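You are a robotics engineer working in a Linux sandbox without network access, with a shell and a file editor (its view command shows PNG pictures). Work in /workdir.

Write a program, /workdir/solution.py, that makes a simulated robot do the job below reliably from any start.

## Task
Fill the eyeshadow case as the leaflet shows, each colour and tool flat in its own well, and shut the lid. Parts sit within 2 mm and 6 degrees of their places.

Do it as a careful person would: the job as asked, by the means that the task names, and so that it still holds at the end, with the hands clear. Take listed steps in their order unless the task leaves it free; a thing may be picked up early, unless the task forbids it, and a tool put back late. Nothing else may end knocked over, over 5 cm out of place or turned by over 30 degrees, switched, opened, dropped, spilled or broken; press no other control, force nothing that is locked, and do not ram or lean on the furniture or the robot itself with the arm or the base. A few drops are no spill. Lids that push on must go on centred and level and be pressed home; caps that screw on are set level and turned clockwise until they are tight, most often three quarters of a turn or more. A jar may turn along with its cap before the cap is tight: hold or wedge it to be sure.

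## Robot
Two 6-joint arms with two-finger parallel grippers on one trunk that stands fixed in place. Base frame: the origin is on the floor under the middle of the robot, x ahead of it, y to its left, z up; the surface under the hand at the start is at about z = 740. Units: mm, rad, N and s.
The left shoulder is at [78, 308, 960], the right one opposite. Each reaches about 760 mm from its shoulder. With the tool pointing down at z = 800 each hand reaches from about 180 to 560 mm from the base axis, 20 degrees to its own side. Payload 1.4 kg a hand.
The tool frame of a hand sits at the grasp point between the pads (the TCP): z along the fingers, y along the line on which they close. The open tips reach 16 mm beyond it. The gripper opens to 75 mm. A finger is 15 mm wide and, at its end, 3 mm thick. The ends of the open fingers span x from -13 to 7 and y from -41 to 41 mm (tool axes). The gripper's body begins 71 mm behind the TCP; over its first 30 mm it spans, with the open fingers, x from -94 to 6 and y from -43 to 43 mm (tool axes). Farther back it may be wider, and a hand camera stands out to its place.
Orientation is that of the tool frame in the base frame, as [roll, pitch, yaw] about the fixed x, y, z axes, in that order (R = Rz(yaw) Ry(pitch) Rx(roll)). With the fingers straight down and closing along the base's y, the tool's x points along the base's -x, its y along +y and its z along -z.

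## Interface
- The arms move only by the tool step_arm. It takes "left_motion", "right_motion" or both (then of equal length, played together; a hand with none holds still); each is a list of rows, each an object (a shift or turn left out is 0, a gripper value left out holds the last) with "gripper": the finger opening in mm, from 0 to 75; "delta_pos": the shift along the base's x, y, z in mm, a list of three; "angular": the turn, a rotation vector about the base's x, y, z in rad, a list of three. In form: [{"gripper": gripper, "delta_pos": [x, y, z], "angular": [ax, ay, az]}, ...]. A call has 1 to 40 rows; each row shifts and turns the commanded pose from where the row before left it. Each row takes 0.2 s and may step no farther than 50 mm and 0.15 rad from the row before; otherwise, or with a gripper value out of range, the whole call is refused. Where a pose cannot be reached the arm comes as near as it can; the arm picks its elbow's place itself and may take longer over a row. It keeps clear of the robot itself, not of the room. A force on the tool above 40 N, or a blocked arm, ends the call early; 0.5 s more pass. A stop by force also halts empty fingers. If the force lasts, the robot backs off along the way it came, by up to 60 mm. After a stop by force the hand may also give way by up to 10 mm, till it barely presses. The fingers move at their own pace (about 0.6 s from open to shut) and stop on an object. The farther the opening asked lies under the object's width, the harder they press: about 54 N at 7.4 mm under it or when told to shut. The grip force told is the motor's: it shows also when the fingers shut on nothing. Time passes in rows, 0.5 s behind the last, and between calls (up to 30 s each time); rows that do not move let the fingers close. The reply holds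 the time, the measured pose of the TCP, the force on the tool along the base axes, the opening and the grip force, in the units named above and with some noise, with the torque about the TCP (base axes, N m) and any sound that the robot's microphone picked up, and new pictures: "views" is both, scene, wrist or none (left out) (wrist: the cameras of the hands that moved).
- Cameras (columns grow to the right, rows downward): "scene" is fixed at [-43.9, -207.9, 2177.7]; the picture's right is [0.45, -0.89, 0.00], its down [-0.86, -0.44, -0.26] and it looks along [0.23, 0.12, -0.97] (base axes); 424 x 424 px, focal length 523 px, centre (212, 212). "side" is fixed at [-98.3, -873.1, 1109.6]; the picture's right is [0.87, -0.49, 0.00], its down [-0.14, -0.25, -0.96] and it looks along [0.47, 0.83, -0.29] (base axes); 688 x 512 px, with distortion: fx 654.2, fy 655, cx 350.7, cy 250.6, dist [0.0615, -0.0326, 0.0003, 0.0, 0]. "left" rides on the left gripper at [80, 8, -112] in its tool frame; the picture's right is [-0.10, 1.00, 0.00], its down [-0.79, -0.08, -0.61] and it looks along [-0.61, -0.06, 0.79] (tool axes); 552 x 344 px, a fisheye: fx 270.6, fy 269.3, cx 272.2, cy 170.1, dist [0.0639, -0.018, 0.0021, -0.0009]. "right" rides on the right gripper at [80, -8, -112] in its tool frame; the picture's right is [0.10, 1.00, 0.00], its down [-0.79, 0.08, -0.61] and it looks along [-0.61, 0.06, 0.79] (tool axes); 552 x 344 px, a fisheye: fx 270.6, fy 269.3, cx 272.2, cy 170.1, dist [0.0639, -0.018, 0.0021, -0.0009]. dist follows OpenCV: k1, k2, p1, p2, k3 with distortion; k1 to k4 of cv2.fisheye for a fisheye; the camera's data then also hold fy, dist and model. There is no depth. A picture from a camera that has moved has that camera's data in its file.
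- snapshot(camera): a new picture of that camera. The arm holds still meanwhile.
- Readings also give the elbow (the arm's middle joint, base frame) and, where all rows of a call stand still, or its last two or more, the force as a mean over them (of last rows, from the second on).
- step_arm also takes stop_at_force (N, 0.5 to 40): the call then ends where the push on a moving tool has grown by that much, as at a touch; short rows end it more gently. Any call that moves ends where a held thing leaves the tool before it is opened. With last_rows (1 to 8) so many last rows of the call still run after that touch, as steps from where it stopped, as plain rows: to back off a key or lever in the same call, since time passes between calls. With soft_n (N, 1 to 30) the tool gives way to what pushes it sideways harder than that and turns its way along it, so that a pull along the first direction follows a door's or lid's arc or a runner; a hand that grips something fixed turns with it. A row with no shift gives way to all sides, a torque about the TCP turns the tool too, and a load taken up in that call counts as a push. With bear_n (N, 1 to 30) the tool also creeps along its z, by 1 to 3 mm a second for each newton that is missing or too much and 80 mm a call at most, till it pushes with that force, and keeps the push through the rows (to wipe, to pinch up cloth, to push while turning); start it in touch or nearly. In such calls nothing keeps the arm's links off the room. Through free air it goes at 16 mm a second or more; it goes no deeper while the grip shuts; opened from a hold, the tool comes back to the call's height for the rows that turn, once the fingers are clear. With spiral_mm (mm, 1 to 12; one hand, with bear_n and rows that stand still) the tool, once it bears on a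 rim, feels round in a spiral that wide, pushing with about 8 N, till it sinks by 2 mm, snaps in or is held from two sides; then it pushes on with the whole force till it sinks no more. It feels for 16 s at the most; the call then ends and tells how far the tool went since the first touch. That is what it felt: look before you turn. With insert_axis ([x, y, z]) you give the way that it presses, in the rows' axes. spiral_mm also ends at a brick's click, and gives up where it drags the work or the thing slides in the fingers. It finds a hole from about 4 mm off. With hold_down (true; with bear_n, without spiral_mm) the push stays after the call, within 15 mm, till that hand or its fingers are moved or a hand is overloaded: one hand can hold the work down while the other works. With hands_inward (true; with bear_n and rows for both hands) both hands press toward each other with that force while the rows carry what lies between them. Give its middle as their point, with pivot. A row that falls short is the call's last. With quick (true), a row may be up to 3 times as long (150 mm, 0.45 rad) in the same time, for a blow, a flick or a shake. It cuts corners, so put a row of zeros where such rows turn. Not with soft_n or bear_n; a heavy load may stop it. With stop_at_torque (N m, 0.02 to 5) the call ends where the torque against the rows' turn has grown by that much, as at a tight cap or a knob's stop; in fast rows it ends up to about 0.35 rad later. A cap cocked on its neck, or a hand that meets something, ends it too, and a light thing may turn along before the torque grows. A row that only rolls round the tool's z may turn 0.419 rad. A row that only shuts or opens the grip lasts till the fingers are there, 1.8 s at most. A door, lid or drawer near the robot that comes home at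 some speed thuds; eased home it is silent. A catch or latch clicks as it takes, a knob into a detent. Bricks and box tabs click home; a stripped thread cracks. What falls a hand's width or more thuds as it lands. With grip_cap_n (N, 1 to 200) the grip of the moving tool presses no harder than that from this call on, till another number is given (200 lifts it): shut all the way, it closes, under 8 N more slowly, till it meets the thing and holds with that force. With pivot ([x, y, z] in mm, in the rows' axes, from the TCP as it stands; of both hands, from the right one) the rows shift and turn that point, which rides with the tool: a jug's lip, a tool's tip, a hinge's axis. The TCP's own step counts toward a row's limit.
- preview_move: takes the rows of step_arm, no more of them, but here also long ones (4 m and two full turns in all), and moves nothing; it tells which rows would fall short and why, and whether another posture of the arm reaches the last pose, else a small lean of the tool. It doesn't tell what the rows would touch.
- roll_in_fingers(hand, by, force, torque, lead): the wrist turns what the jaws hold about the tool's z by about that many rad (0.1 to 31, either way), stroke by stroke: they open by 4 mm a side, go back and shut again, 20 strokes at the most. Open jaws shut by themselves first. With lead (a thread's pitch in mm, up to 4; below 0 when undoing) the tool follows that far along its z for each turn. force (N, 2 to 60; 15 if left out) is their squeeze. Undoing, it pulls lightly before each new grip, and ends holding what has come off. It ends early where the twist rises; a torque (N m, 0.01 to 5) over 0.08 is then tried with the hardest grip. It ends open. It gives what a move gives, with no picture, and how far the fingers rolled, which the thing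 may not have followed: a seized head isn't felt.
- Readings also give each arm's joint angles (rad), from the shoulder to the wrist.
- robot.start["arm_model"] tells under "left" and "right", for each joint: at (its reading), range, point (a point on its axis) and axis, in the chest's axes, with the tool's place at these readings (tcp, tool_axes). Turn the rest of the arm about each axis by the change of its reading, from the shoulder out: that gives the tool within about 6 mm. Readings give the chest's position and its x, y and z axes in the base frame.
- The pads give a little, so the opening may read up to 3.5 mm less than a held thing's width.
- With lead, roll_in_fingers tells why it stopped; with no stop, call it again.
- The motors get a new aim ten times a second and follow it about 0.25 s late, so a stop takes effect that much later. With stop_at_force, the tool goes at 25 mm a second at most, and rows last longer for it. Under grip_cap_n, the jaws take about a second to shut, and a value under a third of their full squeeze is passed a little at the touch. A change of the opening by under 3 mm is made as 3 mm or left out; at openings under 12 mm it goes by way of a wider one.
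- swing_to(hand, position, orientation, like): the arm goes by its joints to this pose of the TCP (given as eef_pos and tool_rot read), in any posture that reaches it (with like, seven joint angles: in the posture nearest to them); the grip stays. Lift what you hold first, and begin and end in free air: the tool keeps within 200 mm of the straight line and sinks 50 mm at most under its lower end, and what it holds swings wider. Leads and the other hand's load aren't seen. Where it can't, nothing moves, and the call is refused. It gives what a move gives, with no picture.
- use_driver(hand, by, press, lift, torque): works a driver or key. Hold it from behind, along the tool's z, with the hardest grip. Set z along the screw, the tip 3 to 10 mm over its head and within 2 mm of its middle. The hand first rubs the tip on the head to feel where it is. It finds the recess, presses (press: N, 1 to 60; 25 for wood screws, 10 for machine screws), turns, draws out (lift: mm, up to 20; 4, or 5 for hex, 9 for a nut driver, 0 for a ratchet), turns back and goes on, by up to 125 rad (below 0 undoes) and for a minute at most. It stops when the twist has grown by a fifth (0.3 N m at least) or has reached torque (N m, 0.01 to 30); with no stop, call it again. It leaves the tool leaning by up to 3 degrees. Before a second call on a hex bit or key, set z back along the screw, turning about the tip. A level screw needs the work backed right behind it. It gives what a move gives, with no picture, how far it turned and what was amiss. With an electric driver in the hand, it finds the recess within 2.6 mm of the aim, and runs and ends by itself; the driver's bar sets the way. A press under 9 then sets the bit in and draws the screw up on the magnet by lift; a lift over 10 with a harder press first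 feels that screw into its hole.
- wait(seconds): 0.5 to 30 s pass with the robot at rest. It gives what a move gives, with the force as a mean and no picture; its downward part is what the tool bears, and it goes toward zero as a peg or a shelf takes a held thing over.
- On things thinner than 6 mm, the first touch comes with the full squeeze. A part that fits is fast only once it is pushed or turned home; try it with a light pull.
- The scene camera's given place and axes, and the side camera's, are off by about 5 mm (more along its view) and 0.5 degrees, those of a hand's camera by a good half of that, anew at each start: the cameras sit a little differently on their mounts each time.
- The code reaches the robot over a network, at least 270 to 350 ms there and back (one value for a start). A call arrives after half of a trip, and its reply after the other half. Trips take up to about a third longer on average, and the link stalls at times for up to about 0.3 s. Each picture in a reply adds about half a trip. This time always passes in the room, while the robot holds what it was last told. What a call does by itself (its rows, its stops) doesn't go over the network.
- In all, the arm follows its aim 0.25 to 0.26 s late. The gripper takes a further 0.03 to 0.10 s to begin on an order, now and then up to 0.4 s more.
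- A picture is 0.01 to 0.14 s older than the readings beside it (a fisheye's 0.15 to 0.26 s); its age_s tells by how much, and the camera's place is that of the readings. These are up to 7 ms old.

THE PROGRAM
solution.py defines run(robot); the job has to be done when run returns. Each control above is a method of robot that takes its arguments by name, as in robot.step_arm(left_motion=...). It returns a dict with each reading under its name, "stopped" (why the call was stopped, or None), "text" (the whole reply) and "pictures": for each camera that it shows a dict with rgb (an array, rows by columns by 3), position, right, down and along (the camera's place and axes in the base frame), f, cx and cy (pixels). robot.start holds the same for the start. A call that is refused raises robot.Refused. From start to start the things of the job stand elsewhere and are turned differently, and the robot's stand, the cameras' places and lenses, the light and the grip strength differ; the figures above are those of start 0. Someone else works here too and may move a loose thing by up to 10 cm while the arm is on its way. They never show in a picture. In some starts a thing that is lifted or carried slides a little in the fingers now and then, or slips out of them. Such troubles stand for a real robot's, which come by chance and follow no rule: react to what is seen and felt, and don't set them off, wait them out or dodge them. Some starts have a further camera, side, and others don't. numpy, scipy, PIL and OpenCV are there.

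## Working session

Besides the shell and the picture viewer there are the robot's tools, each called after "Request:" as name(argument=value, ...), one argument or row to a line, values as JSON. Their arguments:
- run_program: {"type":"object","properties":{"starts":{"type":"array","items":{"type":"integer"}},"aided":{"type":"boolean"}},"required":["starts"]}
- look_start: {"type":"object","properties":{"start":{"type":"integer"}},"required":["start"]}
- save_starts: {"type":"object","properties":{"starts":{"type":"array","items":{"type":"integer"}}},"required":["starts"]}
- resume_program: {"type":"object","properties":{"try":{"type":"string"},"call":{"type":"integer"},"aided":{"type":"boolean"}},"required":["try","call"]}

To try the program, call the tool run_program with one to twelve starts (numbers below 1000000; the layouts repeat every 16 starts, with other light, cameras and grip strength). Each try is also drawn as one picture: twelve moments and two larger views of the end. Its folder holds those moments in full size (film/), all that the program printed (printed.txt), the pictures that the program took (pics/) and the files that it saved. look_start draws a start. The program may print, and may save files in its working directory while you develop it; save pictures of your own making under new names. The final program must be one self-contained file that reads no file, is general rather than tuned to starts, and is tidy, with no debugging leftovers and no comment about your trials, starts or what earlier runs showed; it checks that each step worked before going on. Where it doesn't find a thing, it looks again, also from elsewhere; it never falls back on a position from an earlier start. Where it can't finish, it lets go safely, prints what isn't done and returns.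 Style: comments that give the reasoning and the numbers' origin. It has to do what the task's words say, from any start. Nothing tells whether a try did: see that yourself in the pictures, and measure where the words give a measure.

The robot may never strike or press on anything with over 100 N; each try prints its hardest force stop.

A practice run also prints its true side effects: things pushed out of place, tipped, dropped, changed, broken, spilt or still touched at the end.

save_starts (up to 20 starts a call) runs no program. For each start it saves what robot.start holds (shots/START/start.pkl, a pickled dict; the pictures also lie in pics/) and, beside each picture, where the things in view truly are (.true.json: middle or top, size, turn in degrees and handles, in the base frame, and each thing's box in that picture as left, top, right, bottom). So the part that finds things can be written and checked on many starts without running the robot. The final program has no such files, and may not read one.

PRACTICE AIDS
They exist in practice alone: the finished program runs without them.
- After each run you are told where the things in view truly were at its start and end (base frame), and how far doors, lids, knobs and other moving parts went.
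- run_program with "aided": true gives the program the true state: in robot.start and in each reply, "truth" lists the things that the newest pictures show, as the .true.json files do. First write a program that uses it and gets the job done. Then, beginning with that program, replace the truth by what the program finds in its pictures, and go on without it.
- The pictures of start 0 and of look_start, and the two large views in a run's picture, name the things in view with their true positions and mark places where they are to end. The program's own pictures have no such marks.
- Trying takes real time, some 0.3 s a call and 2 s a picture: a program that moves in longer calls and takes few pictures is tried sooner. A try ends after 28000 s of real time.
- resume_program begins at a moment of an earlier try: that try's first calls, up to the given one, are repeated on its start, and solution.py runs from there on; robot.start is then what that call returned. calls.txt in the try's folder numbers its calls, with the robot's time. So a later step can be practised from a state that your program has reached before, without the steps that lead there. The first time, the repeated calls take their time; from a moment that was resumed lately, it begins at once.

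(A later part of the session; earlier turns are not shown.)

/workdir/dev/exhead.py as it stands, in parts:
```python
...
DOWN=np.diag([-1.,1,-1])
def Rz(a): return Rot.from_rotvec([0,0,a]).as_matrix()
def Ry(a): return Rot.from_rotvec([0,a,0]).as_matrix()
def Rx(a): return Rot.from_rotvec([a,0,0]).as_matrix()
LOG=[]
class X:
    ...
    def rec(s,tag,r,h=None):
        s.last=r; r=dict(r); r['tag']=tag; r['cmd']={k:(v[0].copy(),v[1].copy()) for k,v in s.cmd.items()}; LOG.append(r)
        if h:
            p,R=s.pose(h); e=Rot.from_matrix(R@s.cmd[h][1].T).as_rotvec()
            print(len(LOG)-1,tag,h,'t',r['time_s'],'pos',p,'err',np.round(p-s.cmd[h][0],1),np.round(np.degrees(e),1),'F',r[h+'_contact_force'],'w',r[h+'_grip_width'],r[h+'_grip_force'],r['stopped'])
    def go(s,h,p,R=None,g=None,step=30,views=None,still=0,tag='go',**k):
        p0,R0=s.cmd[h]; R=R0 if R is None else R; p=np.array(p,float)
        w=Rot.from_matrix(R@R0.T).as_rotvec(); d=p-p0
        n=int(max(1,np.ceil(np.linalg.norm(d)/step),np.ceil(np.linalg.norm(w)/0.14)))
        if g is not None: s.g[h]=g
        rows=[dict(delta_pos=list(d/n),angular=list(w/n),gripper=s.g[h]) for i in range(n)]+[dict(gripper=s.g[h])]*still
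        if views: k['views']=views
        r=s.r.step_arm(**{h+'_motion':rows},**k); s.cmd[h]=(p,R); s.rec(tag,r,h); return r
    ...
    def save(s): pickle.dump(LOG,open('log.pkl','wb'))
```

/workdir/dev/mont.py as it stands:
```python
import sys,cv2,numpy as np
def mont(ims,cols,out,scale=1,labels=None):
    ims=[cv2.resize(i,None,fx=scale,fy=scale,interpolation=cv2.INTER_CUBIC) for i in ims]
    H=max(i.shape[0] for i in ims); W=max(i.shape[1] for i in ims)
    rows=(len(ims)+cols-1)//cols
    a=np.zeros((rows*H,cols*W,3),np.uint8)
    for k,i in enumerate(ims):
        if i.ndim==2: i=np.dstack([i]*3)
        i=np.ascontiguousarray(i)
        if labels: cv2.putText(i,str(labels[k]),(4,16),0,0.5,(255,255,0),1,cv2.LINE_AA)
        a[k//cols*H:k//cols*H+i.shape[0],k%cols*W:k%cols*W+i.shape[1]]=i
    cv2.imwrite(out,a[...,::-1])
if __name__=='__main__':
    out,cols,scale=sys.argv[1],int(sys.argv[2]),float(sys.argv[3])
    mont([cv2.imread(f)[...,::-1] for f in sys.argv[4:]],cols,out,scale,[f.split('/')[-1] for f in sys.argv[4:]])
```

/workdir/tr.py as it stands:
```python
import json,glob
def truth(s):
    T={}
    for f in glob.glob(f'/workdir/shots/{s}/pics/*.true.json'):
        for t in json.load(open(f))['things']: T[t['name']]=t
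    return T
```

View /workdir/v/a.png

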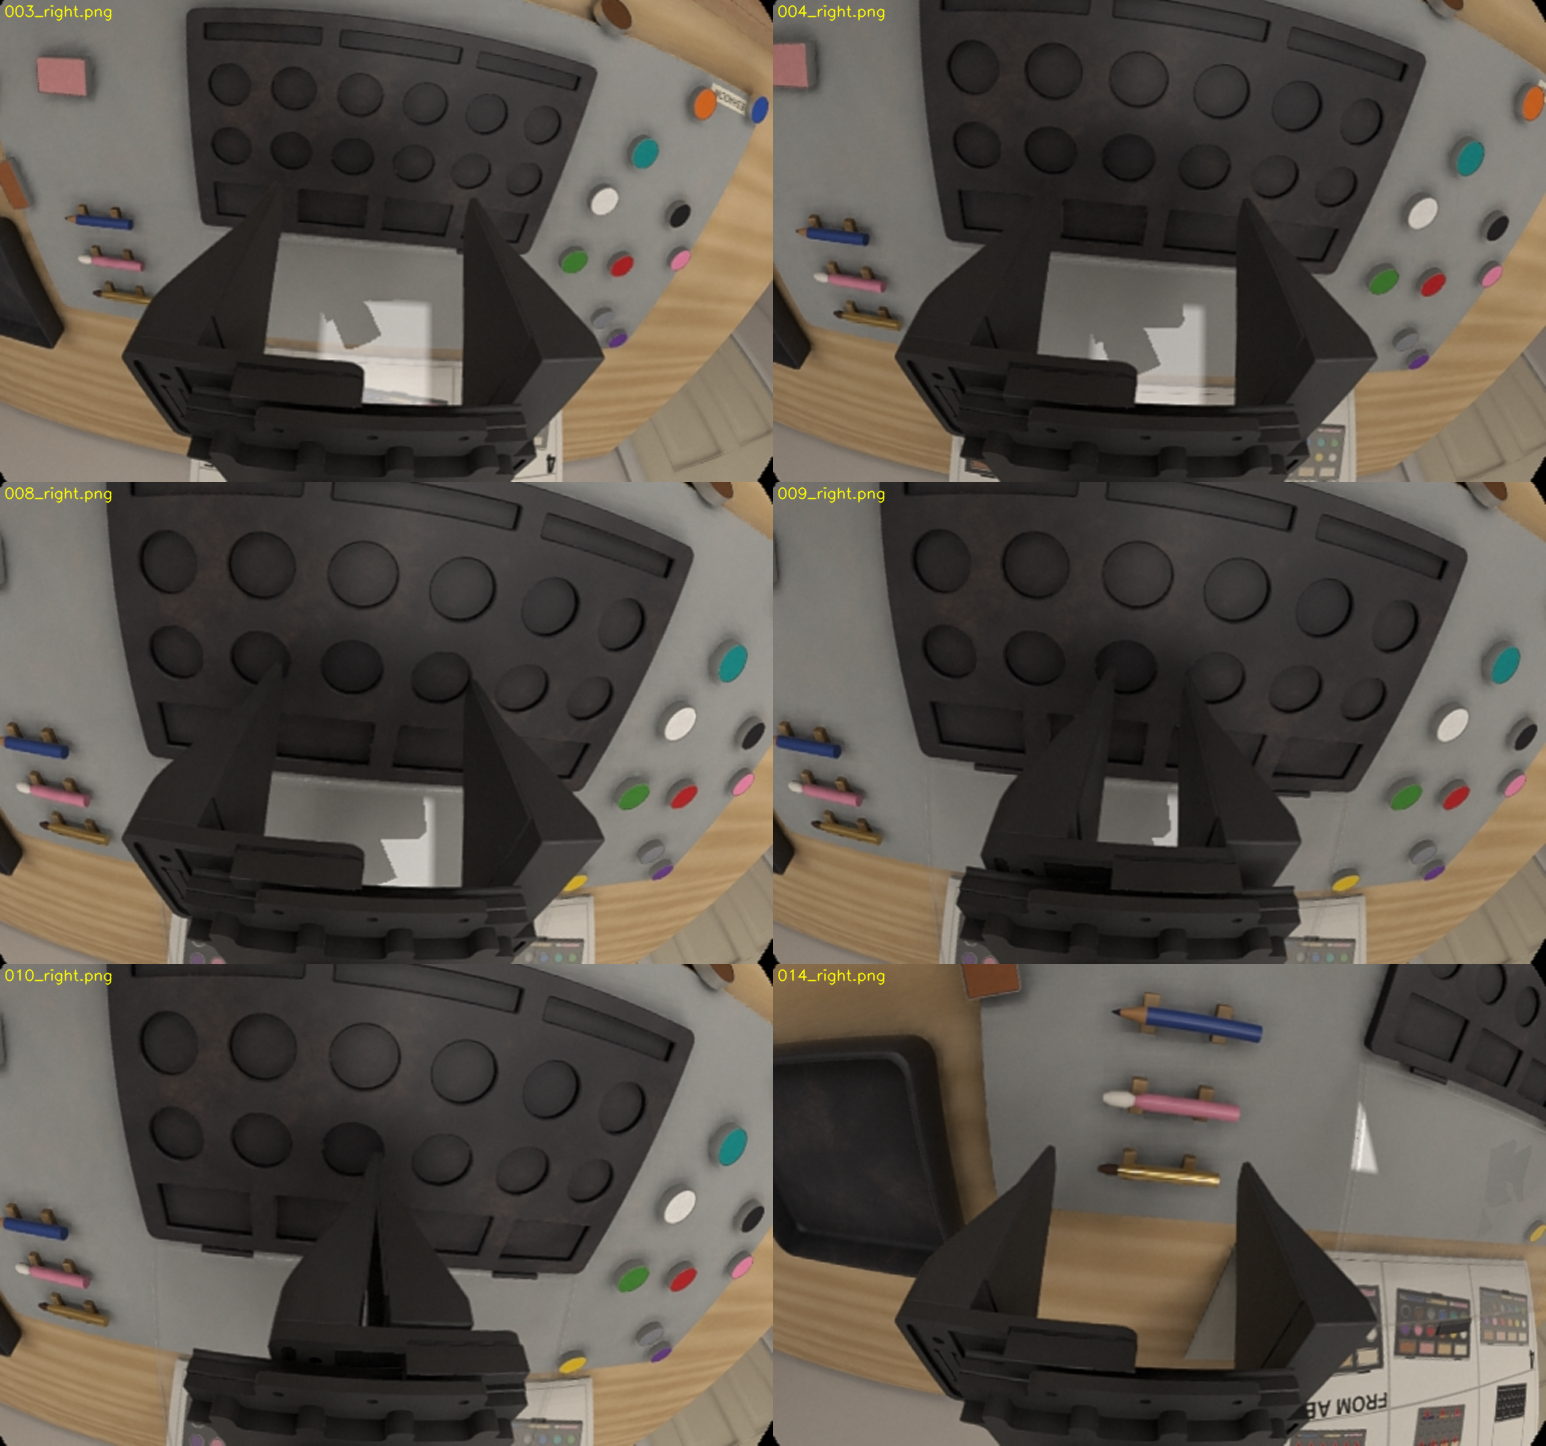

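View /workdir/v/b.png

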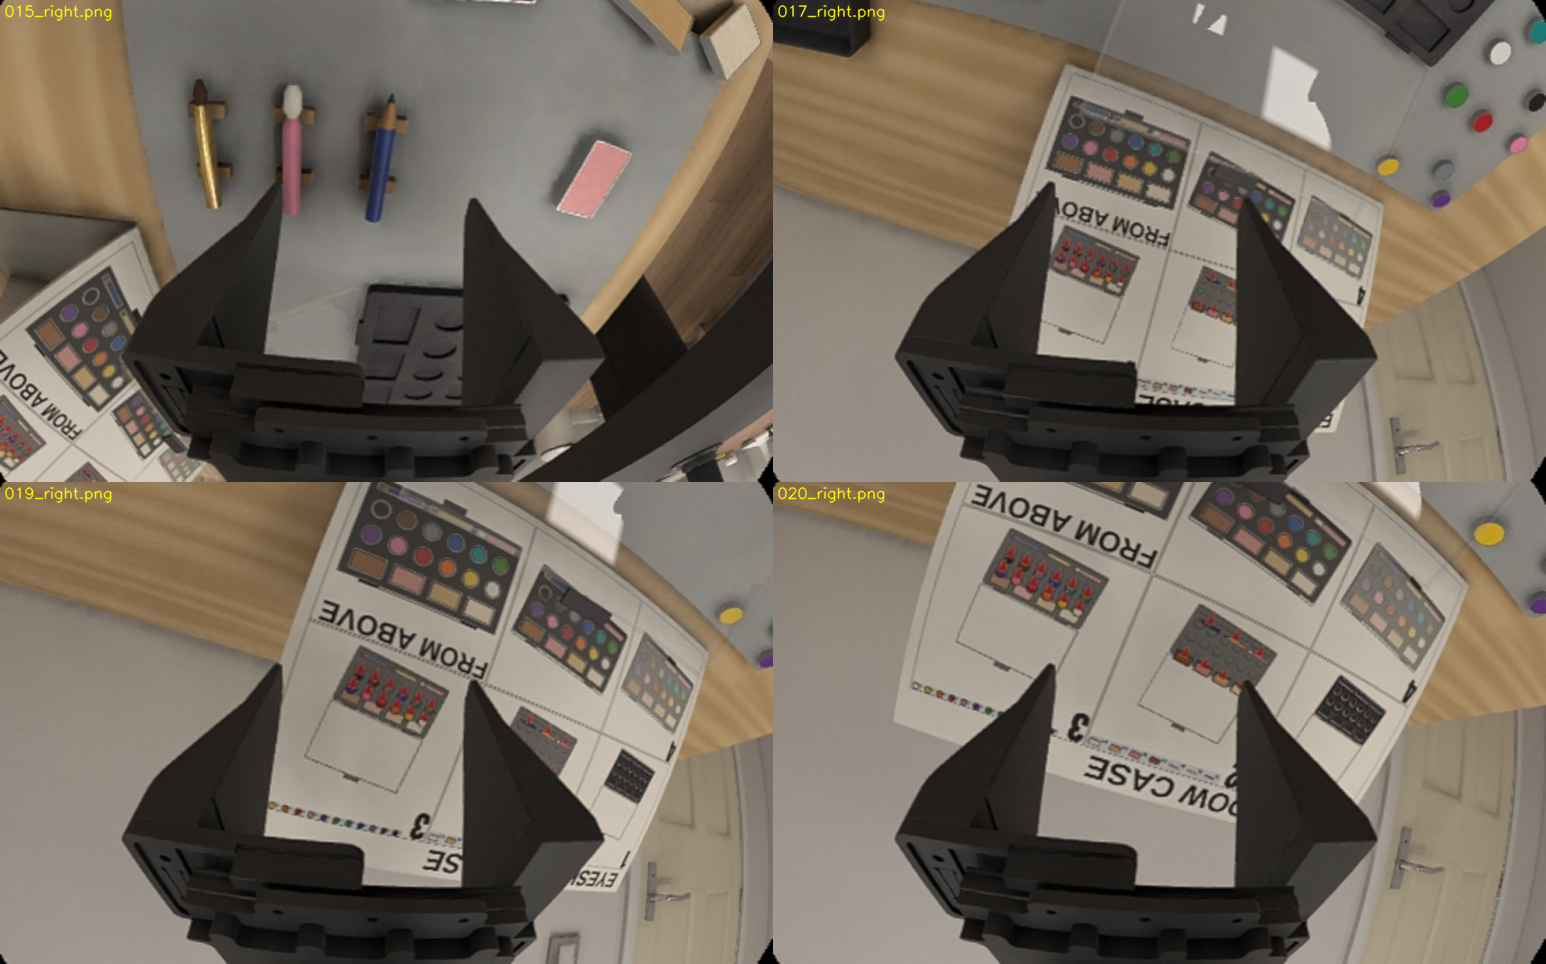

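View /workdir/runs/002_start0/film.png

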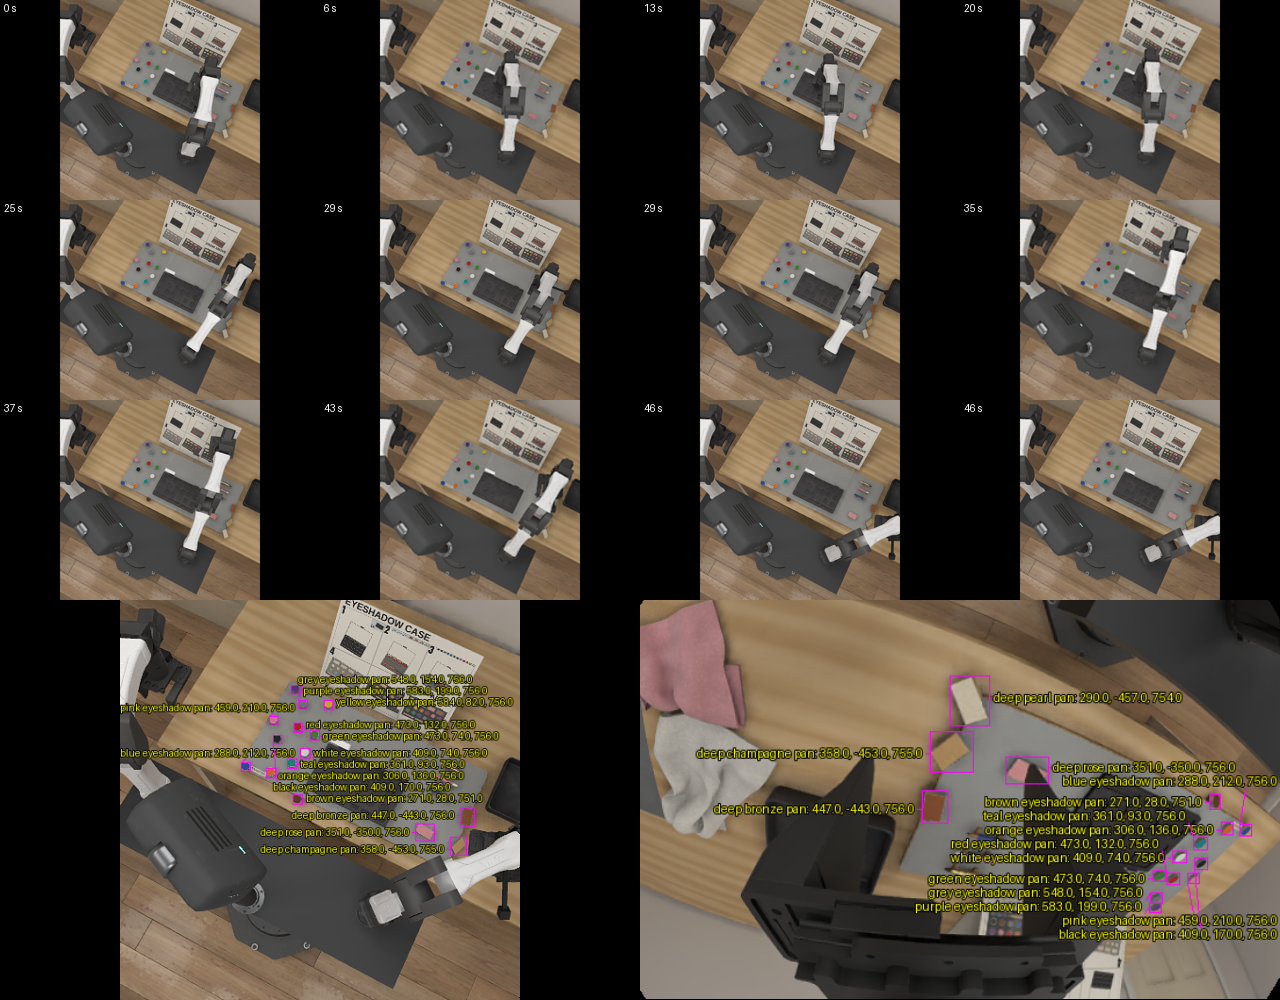

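```bash
cd /workdir; cat > dev/cam.py <<'E'
import numpy as np, cv2, pickle
from scipy.spatial.transform import Rotation as Rot
class Cam:
    def __init__(s,p):
        s.rgb=p['rgb']; s.p=np.array(p['position'],float)
        R=np.array([p['right'],p['down'],p['along']],float).T
        u,_,vt=np.linalg.svd(R); s.R=u@vt
        s.fx=p['f']; s.fy=p.get('fy',p['f']); s.cx=p['cx']; s.cy=p['cy']; s.dist=p.get('dist'); s.model=p.get('model')
    def pix(s,d):
        x,y,z=d[...,0],d[...,1],d[...,2]
        if s.model=='fisheye':
            r=np.hypot(x,y)+1e-12; t=np.arctan2(r,z); t2=t*t; k=s.dist
            m=t*(1+t2*(k[0]+t2*(k[1]+t2*(k[2]+t2*k[3]))))/r
            a,b=x*m,y*m
        else:
            a,b=x/z,y/z
            if s.model=='radial':
                k1,k2,p1,p2,k3=s.dist; r2=a*a+b*b; m=1+r2*(k1+r2*(k2+r2*k3))
                a,b=a*m+2*p1*a*b+p2*(r2+2*a*a),b*m+p1*(r2+2*b*b)+2*p2*a*b
        return np.stack([a*s.fx+s.cx,b*s.fy+s.cy],-1)
    def proj(s,X,p=None,R=None):
        p=s.p if p is None else p; R=s.R if R is None else R
        return s.pix((np.asarray(X,float)-p)@R)
    def ray(s,uv):
        uv=np.asarray(uv,float); a=(uv[...,0]-s.cx)/s.fx; b=(uv[...,1]-s.cy)/s.fy
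        if s.model=='fisheye':
            td=np.hypot(a,b)+1e-12; t=td.copy(); k=s.dist
            for i in range(10):
                t2=t*t; t=td/(1+t2*(k[0]+t2*(k[1]+t2*(k[2]+t2*k[3]))))
            d=np.stack([a/td*np.sin(t),b/td*np.sin(t),np.cos(t)],-1)
        else:
            if s.model=='radial':
                k1,k2,p1,p2,k3=s.dist; a0,b0=a,b
                for i in range(8):
                    r2=a*a+b*b; m=1+r2*(k1+r2*(k2+r2*k3)); a,b=a0/m,b0/m
            d=np.stack([a,b,np.ones_like(a)],-1); d/=np.linalg.norm(d,axis=-1,keepdims=True)
        return d@s.R.T
    def onz(s,uv,z):
        d=s.ray(uv); return s.p+d*((z-s.p[2])/d[...,2])[...,None]
    def top(s,x0,x1,y0,y1,z,res):
        xs=np.arange(x1,x0,-res); ys=np.arange(y1,y0,-res); X,Y=np.meshgrid(xs,ys,indexing='ij')
        uv=s.proj(np.stack([X,Y,np.full_like(X,z)],-1)).astype('f4')
        return cv2.remap(s.rgb,uv[...,0],uv[...,1],cv2.INTER_CUBIC)
E
cd dev; python3 -c "
from cam import *
from mont import mont
L=pickle.load(open('../runs/002_start0/log.pkl','rb'))
a=L[16]['pictures']['right']['rgb'][0:125,230:385][::-1,::-1]
b=L[17]['pictures']['right']['rgb'][20:160,250:360][::-1,::-1]
s=pickle.load(open('../shots/0/start.pkl','rb'))['pictures']['side']['rgb'][200:310,520:640]
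mont([a,s],2,'../v/a.png',5)
ims=[]
for k in (3,4,7):
    c=Cam(L[k]['pictures']['right']); im=c.top(290,500,-290,40,760,0.25); ims.append(np.clip(im.astype(float)*2.2,0,255).astype('u1'))
mont(ims[:1],1,'../v/b.png')
"
```

```text
(no output)
```

View /workdir/v/a.png

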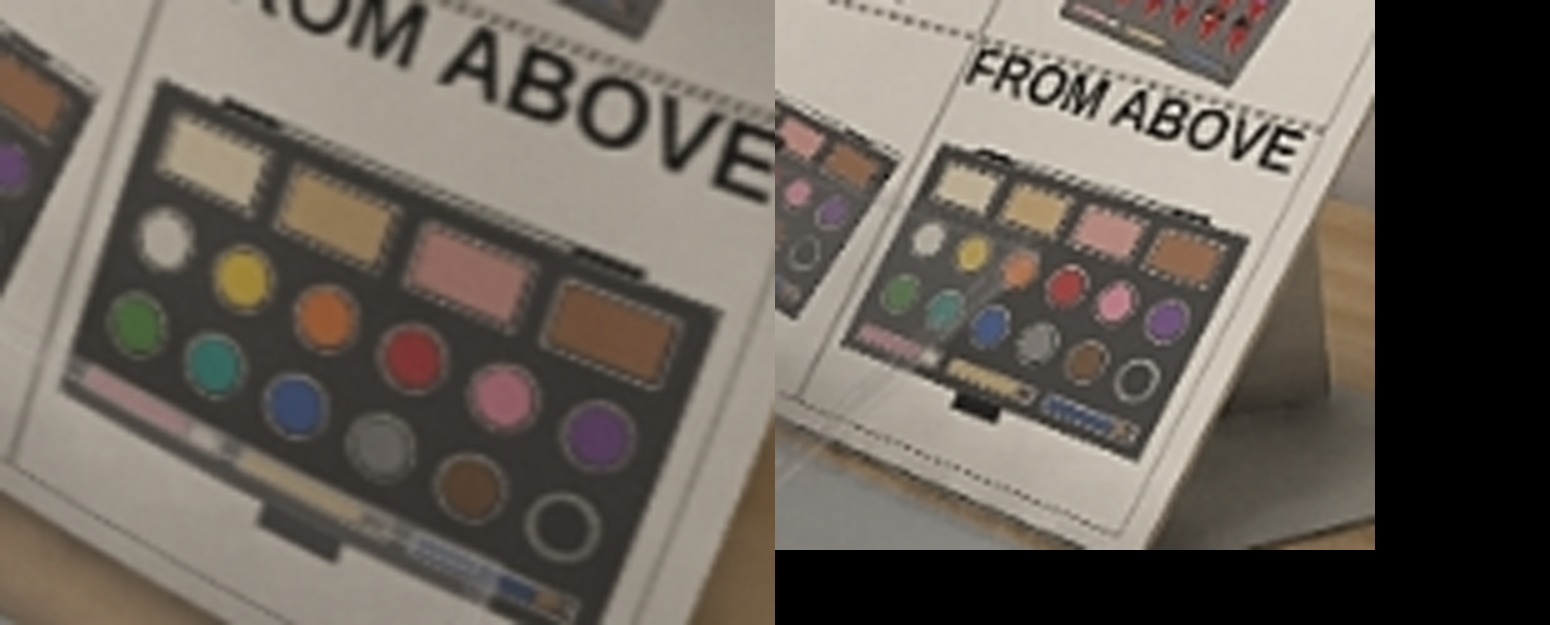

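View /workdir/v/b.png

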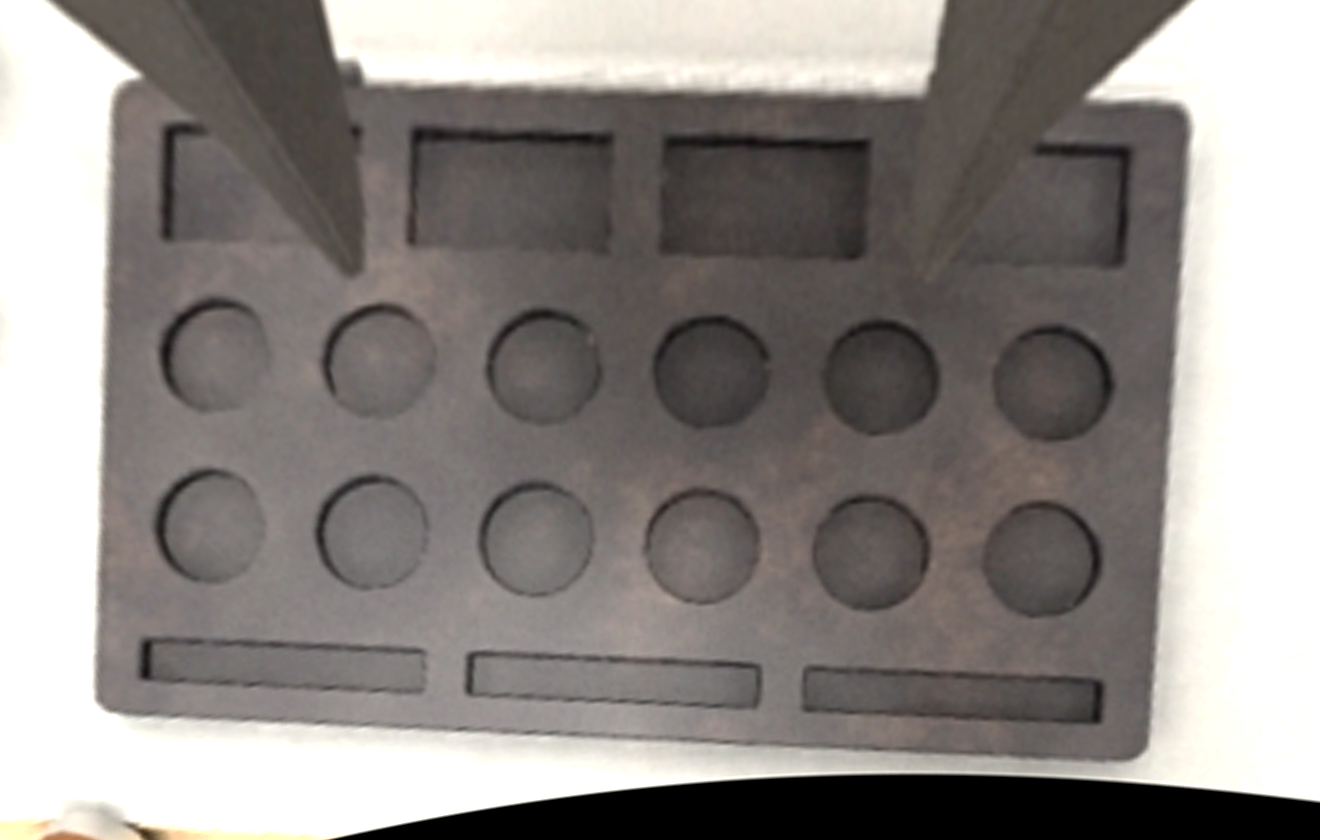

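```bash
cd /workdir
cat > dev/kin.py <<'E'
import numpy as np
from scipy.spatial.transform import Rotation as Rot
J6=[0,1,3,4,5,6]
def rv(w):
    t=np.linalg.norm(w)
    if t<1e-12: return np.eye(3)
    k=np.asarray(w)/t; K=np.array([[0,-k[2],k[1]],[k[2],0,-k[0]],[-k[1],k[0],0]])
    return np.eye(3)+np.sin(t)*K+(1-np.cos(t))*K@K
def logr(R): return Rot.from_matrix(R).as_rotvec()
class Kin:
    def __init__(s,m,chest):
        s.at=np.array(m['at'])[J6]; s.rng=np.array(m['range'])[J6]; s.pt=np.array(m['point'])[J6]+chest
        s.ax=np.array(m['axis'])[J6]; s.ax/=np.linalg.norm(s.ax,axis=1)[:,None]
        s.tcp=np.array(m['tcp'])+chest; u,_,vt=np.linalg.svd(np.array(m['tool_axes']).T); s.R=u@vt
    def fk(s,q,jac=False):
        R=np.eye(3); t=np.zeros(3); A=[];P=[]
        for i in range(6):
            a=R@s.ax[i]; p=R@s.pt[i]+t; A.append(a); P.append(p)
            Q=rv(a*(q[i]-s.at[i])); R=Q@R; t=Q@(t-p)+p
        p=R@s.tcp+t; R=R@s.R
        if not jac: return p,R
        A=np.array(A);P=np.array(P)
        return p,R,np.vstack([np.cross(A,p-P).T,A.T])
    def ik(s,p,R,q):
        q=np.array(q,float)
        for i in range(30):
            p0,R0,J=s.fk(q,True); e=np.r_[p-p0,logr(R@R0.T)]
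            if np.abs(e[:3]).max()<1e-4 and np.abs(e[3:]).max()<1e-6: break
            d=np.linalg.solve(J,e); q+=d*min(1,0.4/np.abs(d).max())
        return q
E
cat dev/exhead.py > solution.py; cat >> solution.py <<'E'
def run(robot):
    x=X(robot); LOG.append(dict(robot.start,tag='start'))
    h='right'
    x.go(h,[400,-120,900],DOWN)
    P=np.array([400,-120,800.])
    x.go(h,P,DOWN,g=30,views='wrist')
    print(robot.preview_move(right_motion=[dict(delta_pos=[0,0,10])])['text'])
    print(robot.preview_move(right_motion=[dict(delta_pos=[400,0,10])]))
    for i in range(3): x.rec('wait',robot.wait(seconds=2),h)
    x.go(h,P,views='wrist')
    for ax in range(3):
        e=np.eye(3)[ax]
        for k,d in enumerate([2,4,6,8,9,10,11,12,10,8,6,4,3,2,1,0]):
            x.go(h,P+d*e,tag=f'ax{ax}',views='wrist' if k in(3,7,11,15) else None)
    for t in range(6):
        Q=P+[[10,0,0],[0,10,0],[0,0,10],[-10,0,0],[0,-10,0],[0,0,0]][t]
        x.go(h,Q,tag='pre')
        offs=[np.array([1,1,1])*a for a in (6,-6,5,-5,4,-4,3,-3,2,-2,1,-1,0)]
        prev=np.zeros(3); rows=[]
        for o in offs: rows.append(dict(delta_pos=list(map(float,o-prev)))); prev=o
        x.rec('dither',robot.step_arm(right_motion=rows,views='wrist'),h)
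    x.go(h,[400,-120,880]); 
    import random; rnd=np.random.RandomState(0)
    for k in range(14):
        p=np.array([400,-120,840])+rnd.uniform(-1,1,3)*[40,90,30]
        R=Rz(rnd.uniform(-0.6,1.2))@Ry(rnd.uniform(-0.4,0.05))@Rx(rnd.uniform(-0.15,0.15))@DOWN
        x.go(h,p,R,views='wrist',still=1,tag='cal')
    x.go(h,[330,-450,900],DOWN)
    h='left'
    x.go(h,[330,200,900],DOWN,g=30)
    for k in range(12):
        p=np.array([390,-10,840])+rnd.uniform(-1,1,3)*[40,50,30]
        R=Rz(rnd.uniform(-1.4,0.2))@Ry(rnd.uniform(-0.4,-0.1))@Rx(rnd.uniform(-0.15,0.15))@DOWN
        x.go(h,p,R,views='wrist',still=1,tag='cal')
    r=robot.swing_to(hand='left',position=[330,300,900],orientation=[np.pi,0,np.pi]); x.cmd[h]=(np.array([330,300,900.]),DOWN); x.rec('swing',r,h); print(r['text'])
    x.go(h,[330,300,900],views='both')
    x.save()
E
```

```text
(no output)
```

Request:
run_program(
  starts=[0],
)

```text
start 0: the program ran to its end; ended at 160 s after 99 calls; force stops 0; side effects: none; picture: runs/003_start0/film.png
truly, at the start (base frame, mm): white eyeshadow pan middle [409.0, 74.0, 756.0], turned -85.0 degrees; yellow eyeshadow pan middle [584.0, 82.0, 756.0], turned 83.0 degrees; orange eyeshadow pan middle [306.0, 136.0, 756.0], turned -116.0 degrees; red eyeshadow pan middle [473.0, 132.0, 756.0], turned -11.0 degrees; pink eyeshadow pan middle [459.0, 210.0, 756.0], turned -121.0 degrees; purple eyeshadow pan middle [583.0, 199.0, 756.0], turned 98.0 degrees; green eyeshadow pan middle [473.0, 74.0, 756.0], turned 26.0 degrees; teal eyeshadow pan middle [361.0, 93.0, 756.0], turned 172.0 degrees; blue eyeshadow pan middle [288.0, 212.0, 756.0], turned 119.0 degrees; grey eyeshadow pan middle [548.0, 154.0, 756.0], turned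 86.0 degrees; brown eyeshadow pan middle [271.0, 28.0, 751.0], turned 13.0 degrees; black eyeshadow pan middle [409.0, 170.0, 756.0], turned -106.0 degrees; deep pearl pan middle [290.0, -457.0, 754.0], turned 44.0 degrees; deep champagne pan middle [358.0, -453.0, 755.0], turned 158.0 degrees; deep rose pan middle [351.0, -350.0, 756.0], turned 84.0 degrees; deep bronze pan middle [447.0, -443.0, 756.0], turned -169.0 degrees
truly, at the end (base frame, mm): white eyeshadow pan middle [433.0, 130.0, 756.0], turned -80.0 degrees; yellow eyeshadow pan middle [584.0, 82.0, 756.0], turned 83.0 degrees; orange eyeshadow pan middle [306.0, 136.0, 756.0], turned -116.0 degrees; red eyeshadow pan middle [473.0, 132.0, 756.0], turned -11.0 degrees; pink eyeshadow pan middle [459.0, 210.0, 756.0], turned -121.0 degrees; purple eyeshadow pan middle [583.0, 199.0, 756.0], turned 98.0 degrees; green eyeshadow pan middle [473.0, 74.0, 756.0], turned 26.0 degrees; teal eyeshadow pan middle [361.0, 93.0, 756.0], turned 172.0 degrees; blue eyeshadow pan middle [288.0, 212.0, 756.0], turned 119.0 degrees; grey eyeshadow pan middle [548.0, 154.0, 756.0], turned 86.0 degrees; brown eyeshadow pan middle [271.0, 28.0, 751.0], turned 13.0 degrees; black eyeshadow pan middle [409.0, 170.0, 756.0], turned -106.0 degrees; deep pearl pan middle [290.0, -457.0, 754.0], turned 44.0 degrees; deep champagne pan middle [358.0, -453.0, 755.0], turned 158.0 degrees; deep rose pan middle [351.0, -350.0, 756.0], turned 84.0 degrees; deep bronze pan middle [447.0, -443.0, 756.0], turned -169.0 degrees
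-0.9 -0.4] F [-3.2, 2.4, -1.0] w 30.3 0.1 None
83 go left t 129.9 pos [323.5 203.1 899.7] err [-6.5  3.1 -0.3] [ 0.8  0.8 -0.1] F [-2.5, 1.6, 0.2] w 30.3 0.1 None
84 cal left t 132.7 pos [392.9 -27.5 843.3] err [-2.4  6.   1.9] [-0.   0.3  0.6] F [-2.8, 4.2, 0.2] w 30.3 0.0 None
85 cal left t 135.2 pos [371.    6.4 813.8] err [-4.5 -0.3 -4.1] [ 0.5  1.2 -0.6] F [2.3, -2.8, -0.8] w 30.3 0.2 None
86 cal left t 138.2 pos [400.  -55.8 863.9] err [3.1 2.2 4.2] [-0.  -0.8  0.4] F [-4.9, 5.3, -0.9] w 30.3 0.0 None
87 cal left t 140.9 pos [402.4  35.1 818.4] err [-6.4 -1.1 -6.5] [ 0.4  1.1 -0.7] F [3.9, -3.0, -0.7] w 30.3 0.0 None
88 cal left t 142.9 pos [368.4  36.8 831.1] err [ 0.6  1.5 -5.7] [ 0.3  0.9 -0.2] F [3.4, -2.3, -1.0] w 30.3 0.1 None
89 cal left t 144.9 pos [419.2 -19.8 864.3] err [4.1 0.5 1.4] [-0.9 -0.4  0.7] F [-4.0, 4.5, -1.4] w 30.3 0.0 None
90 cal left t 146.5 pos [408.6  -8.  859.4] err [ 0.6  1.9 -8. ] [ 0.4  1.1 -0.3] F [6.1, -6.3, 0.7] w 30.3 0.1 None
91 cal left t 148.7 pos [353.9 -25.3 842. ] err [ 2.4  4.5 -7.6] [1.  0.2 0.6] F [-0.8, 0.8, -0.1] w 30.3 0.0 None
92 cal left t 150.7 pos [361.7 -30.4 846.3] err [ 0.9 -0.2  2.1] [-1.1 -0.1 -0.4] F [-2.6, 2.7, -0.6] w 30.3 0.1 None
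93 cal left t 152.5 pos [399.2 -13.2 861.1] err [-3.   3.7 -2.7] [0.6 0.2 0.1] F [-1.5, 0.8, -0.7] w 30.3 0.1 None
94 cal left t 155.2 pos [413.5   6.9 817.7] err [-1.  -3.5  1.7] [-0.7 -0.  -0.5] F [-4.4, 4.3, 0.4] w 30.3 0.1 None
95 cal left t 157.1 pos [362.1  29.3 813.6] err [ 0.1  2.5 -6.1] [0.8 0.8 0.7] F [3.5, -1.5, -0.5] w 30.3 0.1 None
96 swing left t 158.8 pos [334.5 301.1 897.8] err [ 4.5  1.1 -2.2] [ 0.6 -0.6  0.1] F [3.8, 0.1, 0.1] w 30.3 0.0 None
time_s: 158.8
left_eef_pos: [334.5, 301.1, 897.8]
left_tool_rot: [3.131, 0.01, -3.14]
left_contact_force: [3.8, 0.1, 0.1]
left_moment: [0.05, -0.08, 0.05]
left_grip_width: 30.3
left_grip_force: 0.0
left_joint angles: [0.003, 0.216, 0.0, 1.916, 1.0, 1.581, 0.005]
left_elbow: [136.1, 300.0, 1217.9]
right_eef_pos: [333.0, -447.6, 900.1]
right_tool_rot: [3.14, 0.014, 3.136]
right_contact_force: [-1.4, 0.3, -0.5]
right_moment: [0.05, -0.04, -0.04]
right_grip_width: 30.3
right_grip_force: 0.0
right_joint angles: [-0.44, 0.326, 0.0, 1.763, 1.042, 1.564, -0.435]
right_elbow: [154.8, -343.9, 1210.1]
chest position: [-0.0, -0.2, 960.1]
chest axes: [[1.0, 0.0001, 0.0], [-0.0001, 1.0, 0.0], [0.0, 0.0, 1.0]]
97 go left t 159.9 pos [334.6 301.3 897.7] err [ 4.6  1.3 -2.3] [ 0.7 -0.6  0.2] F [3.0, -0.7, 0.1] w 30.3 0.1 None
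```

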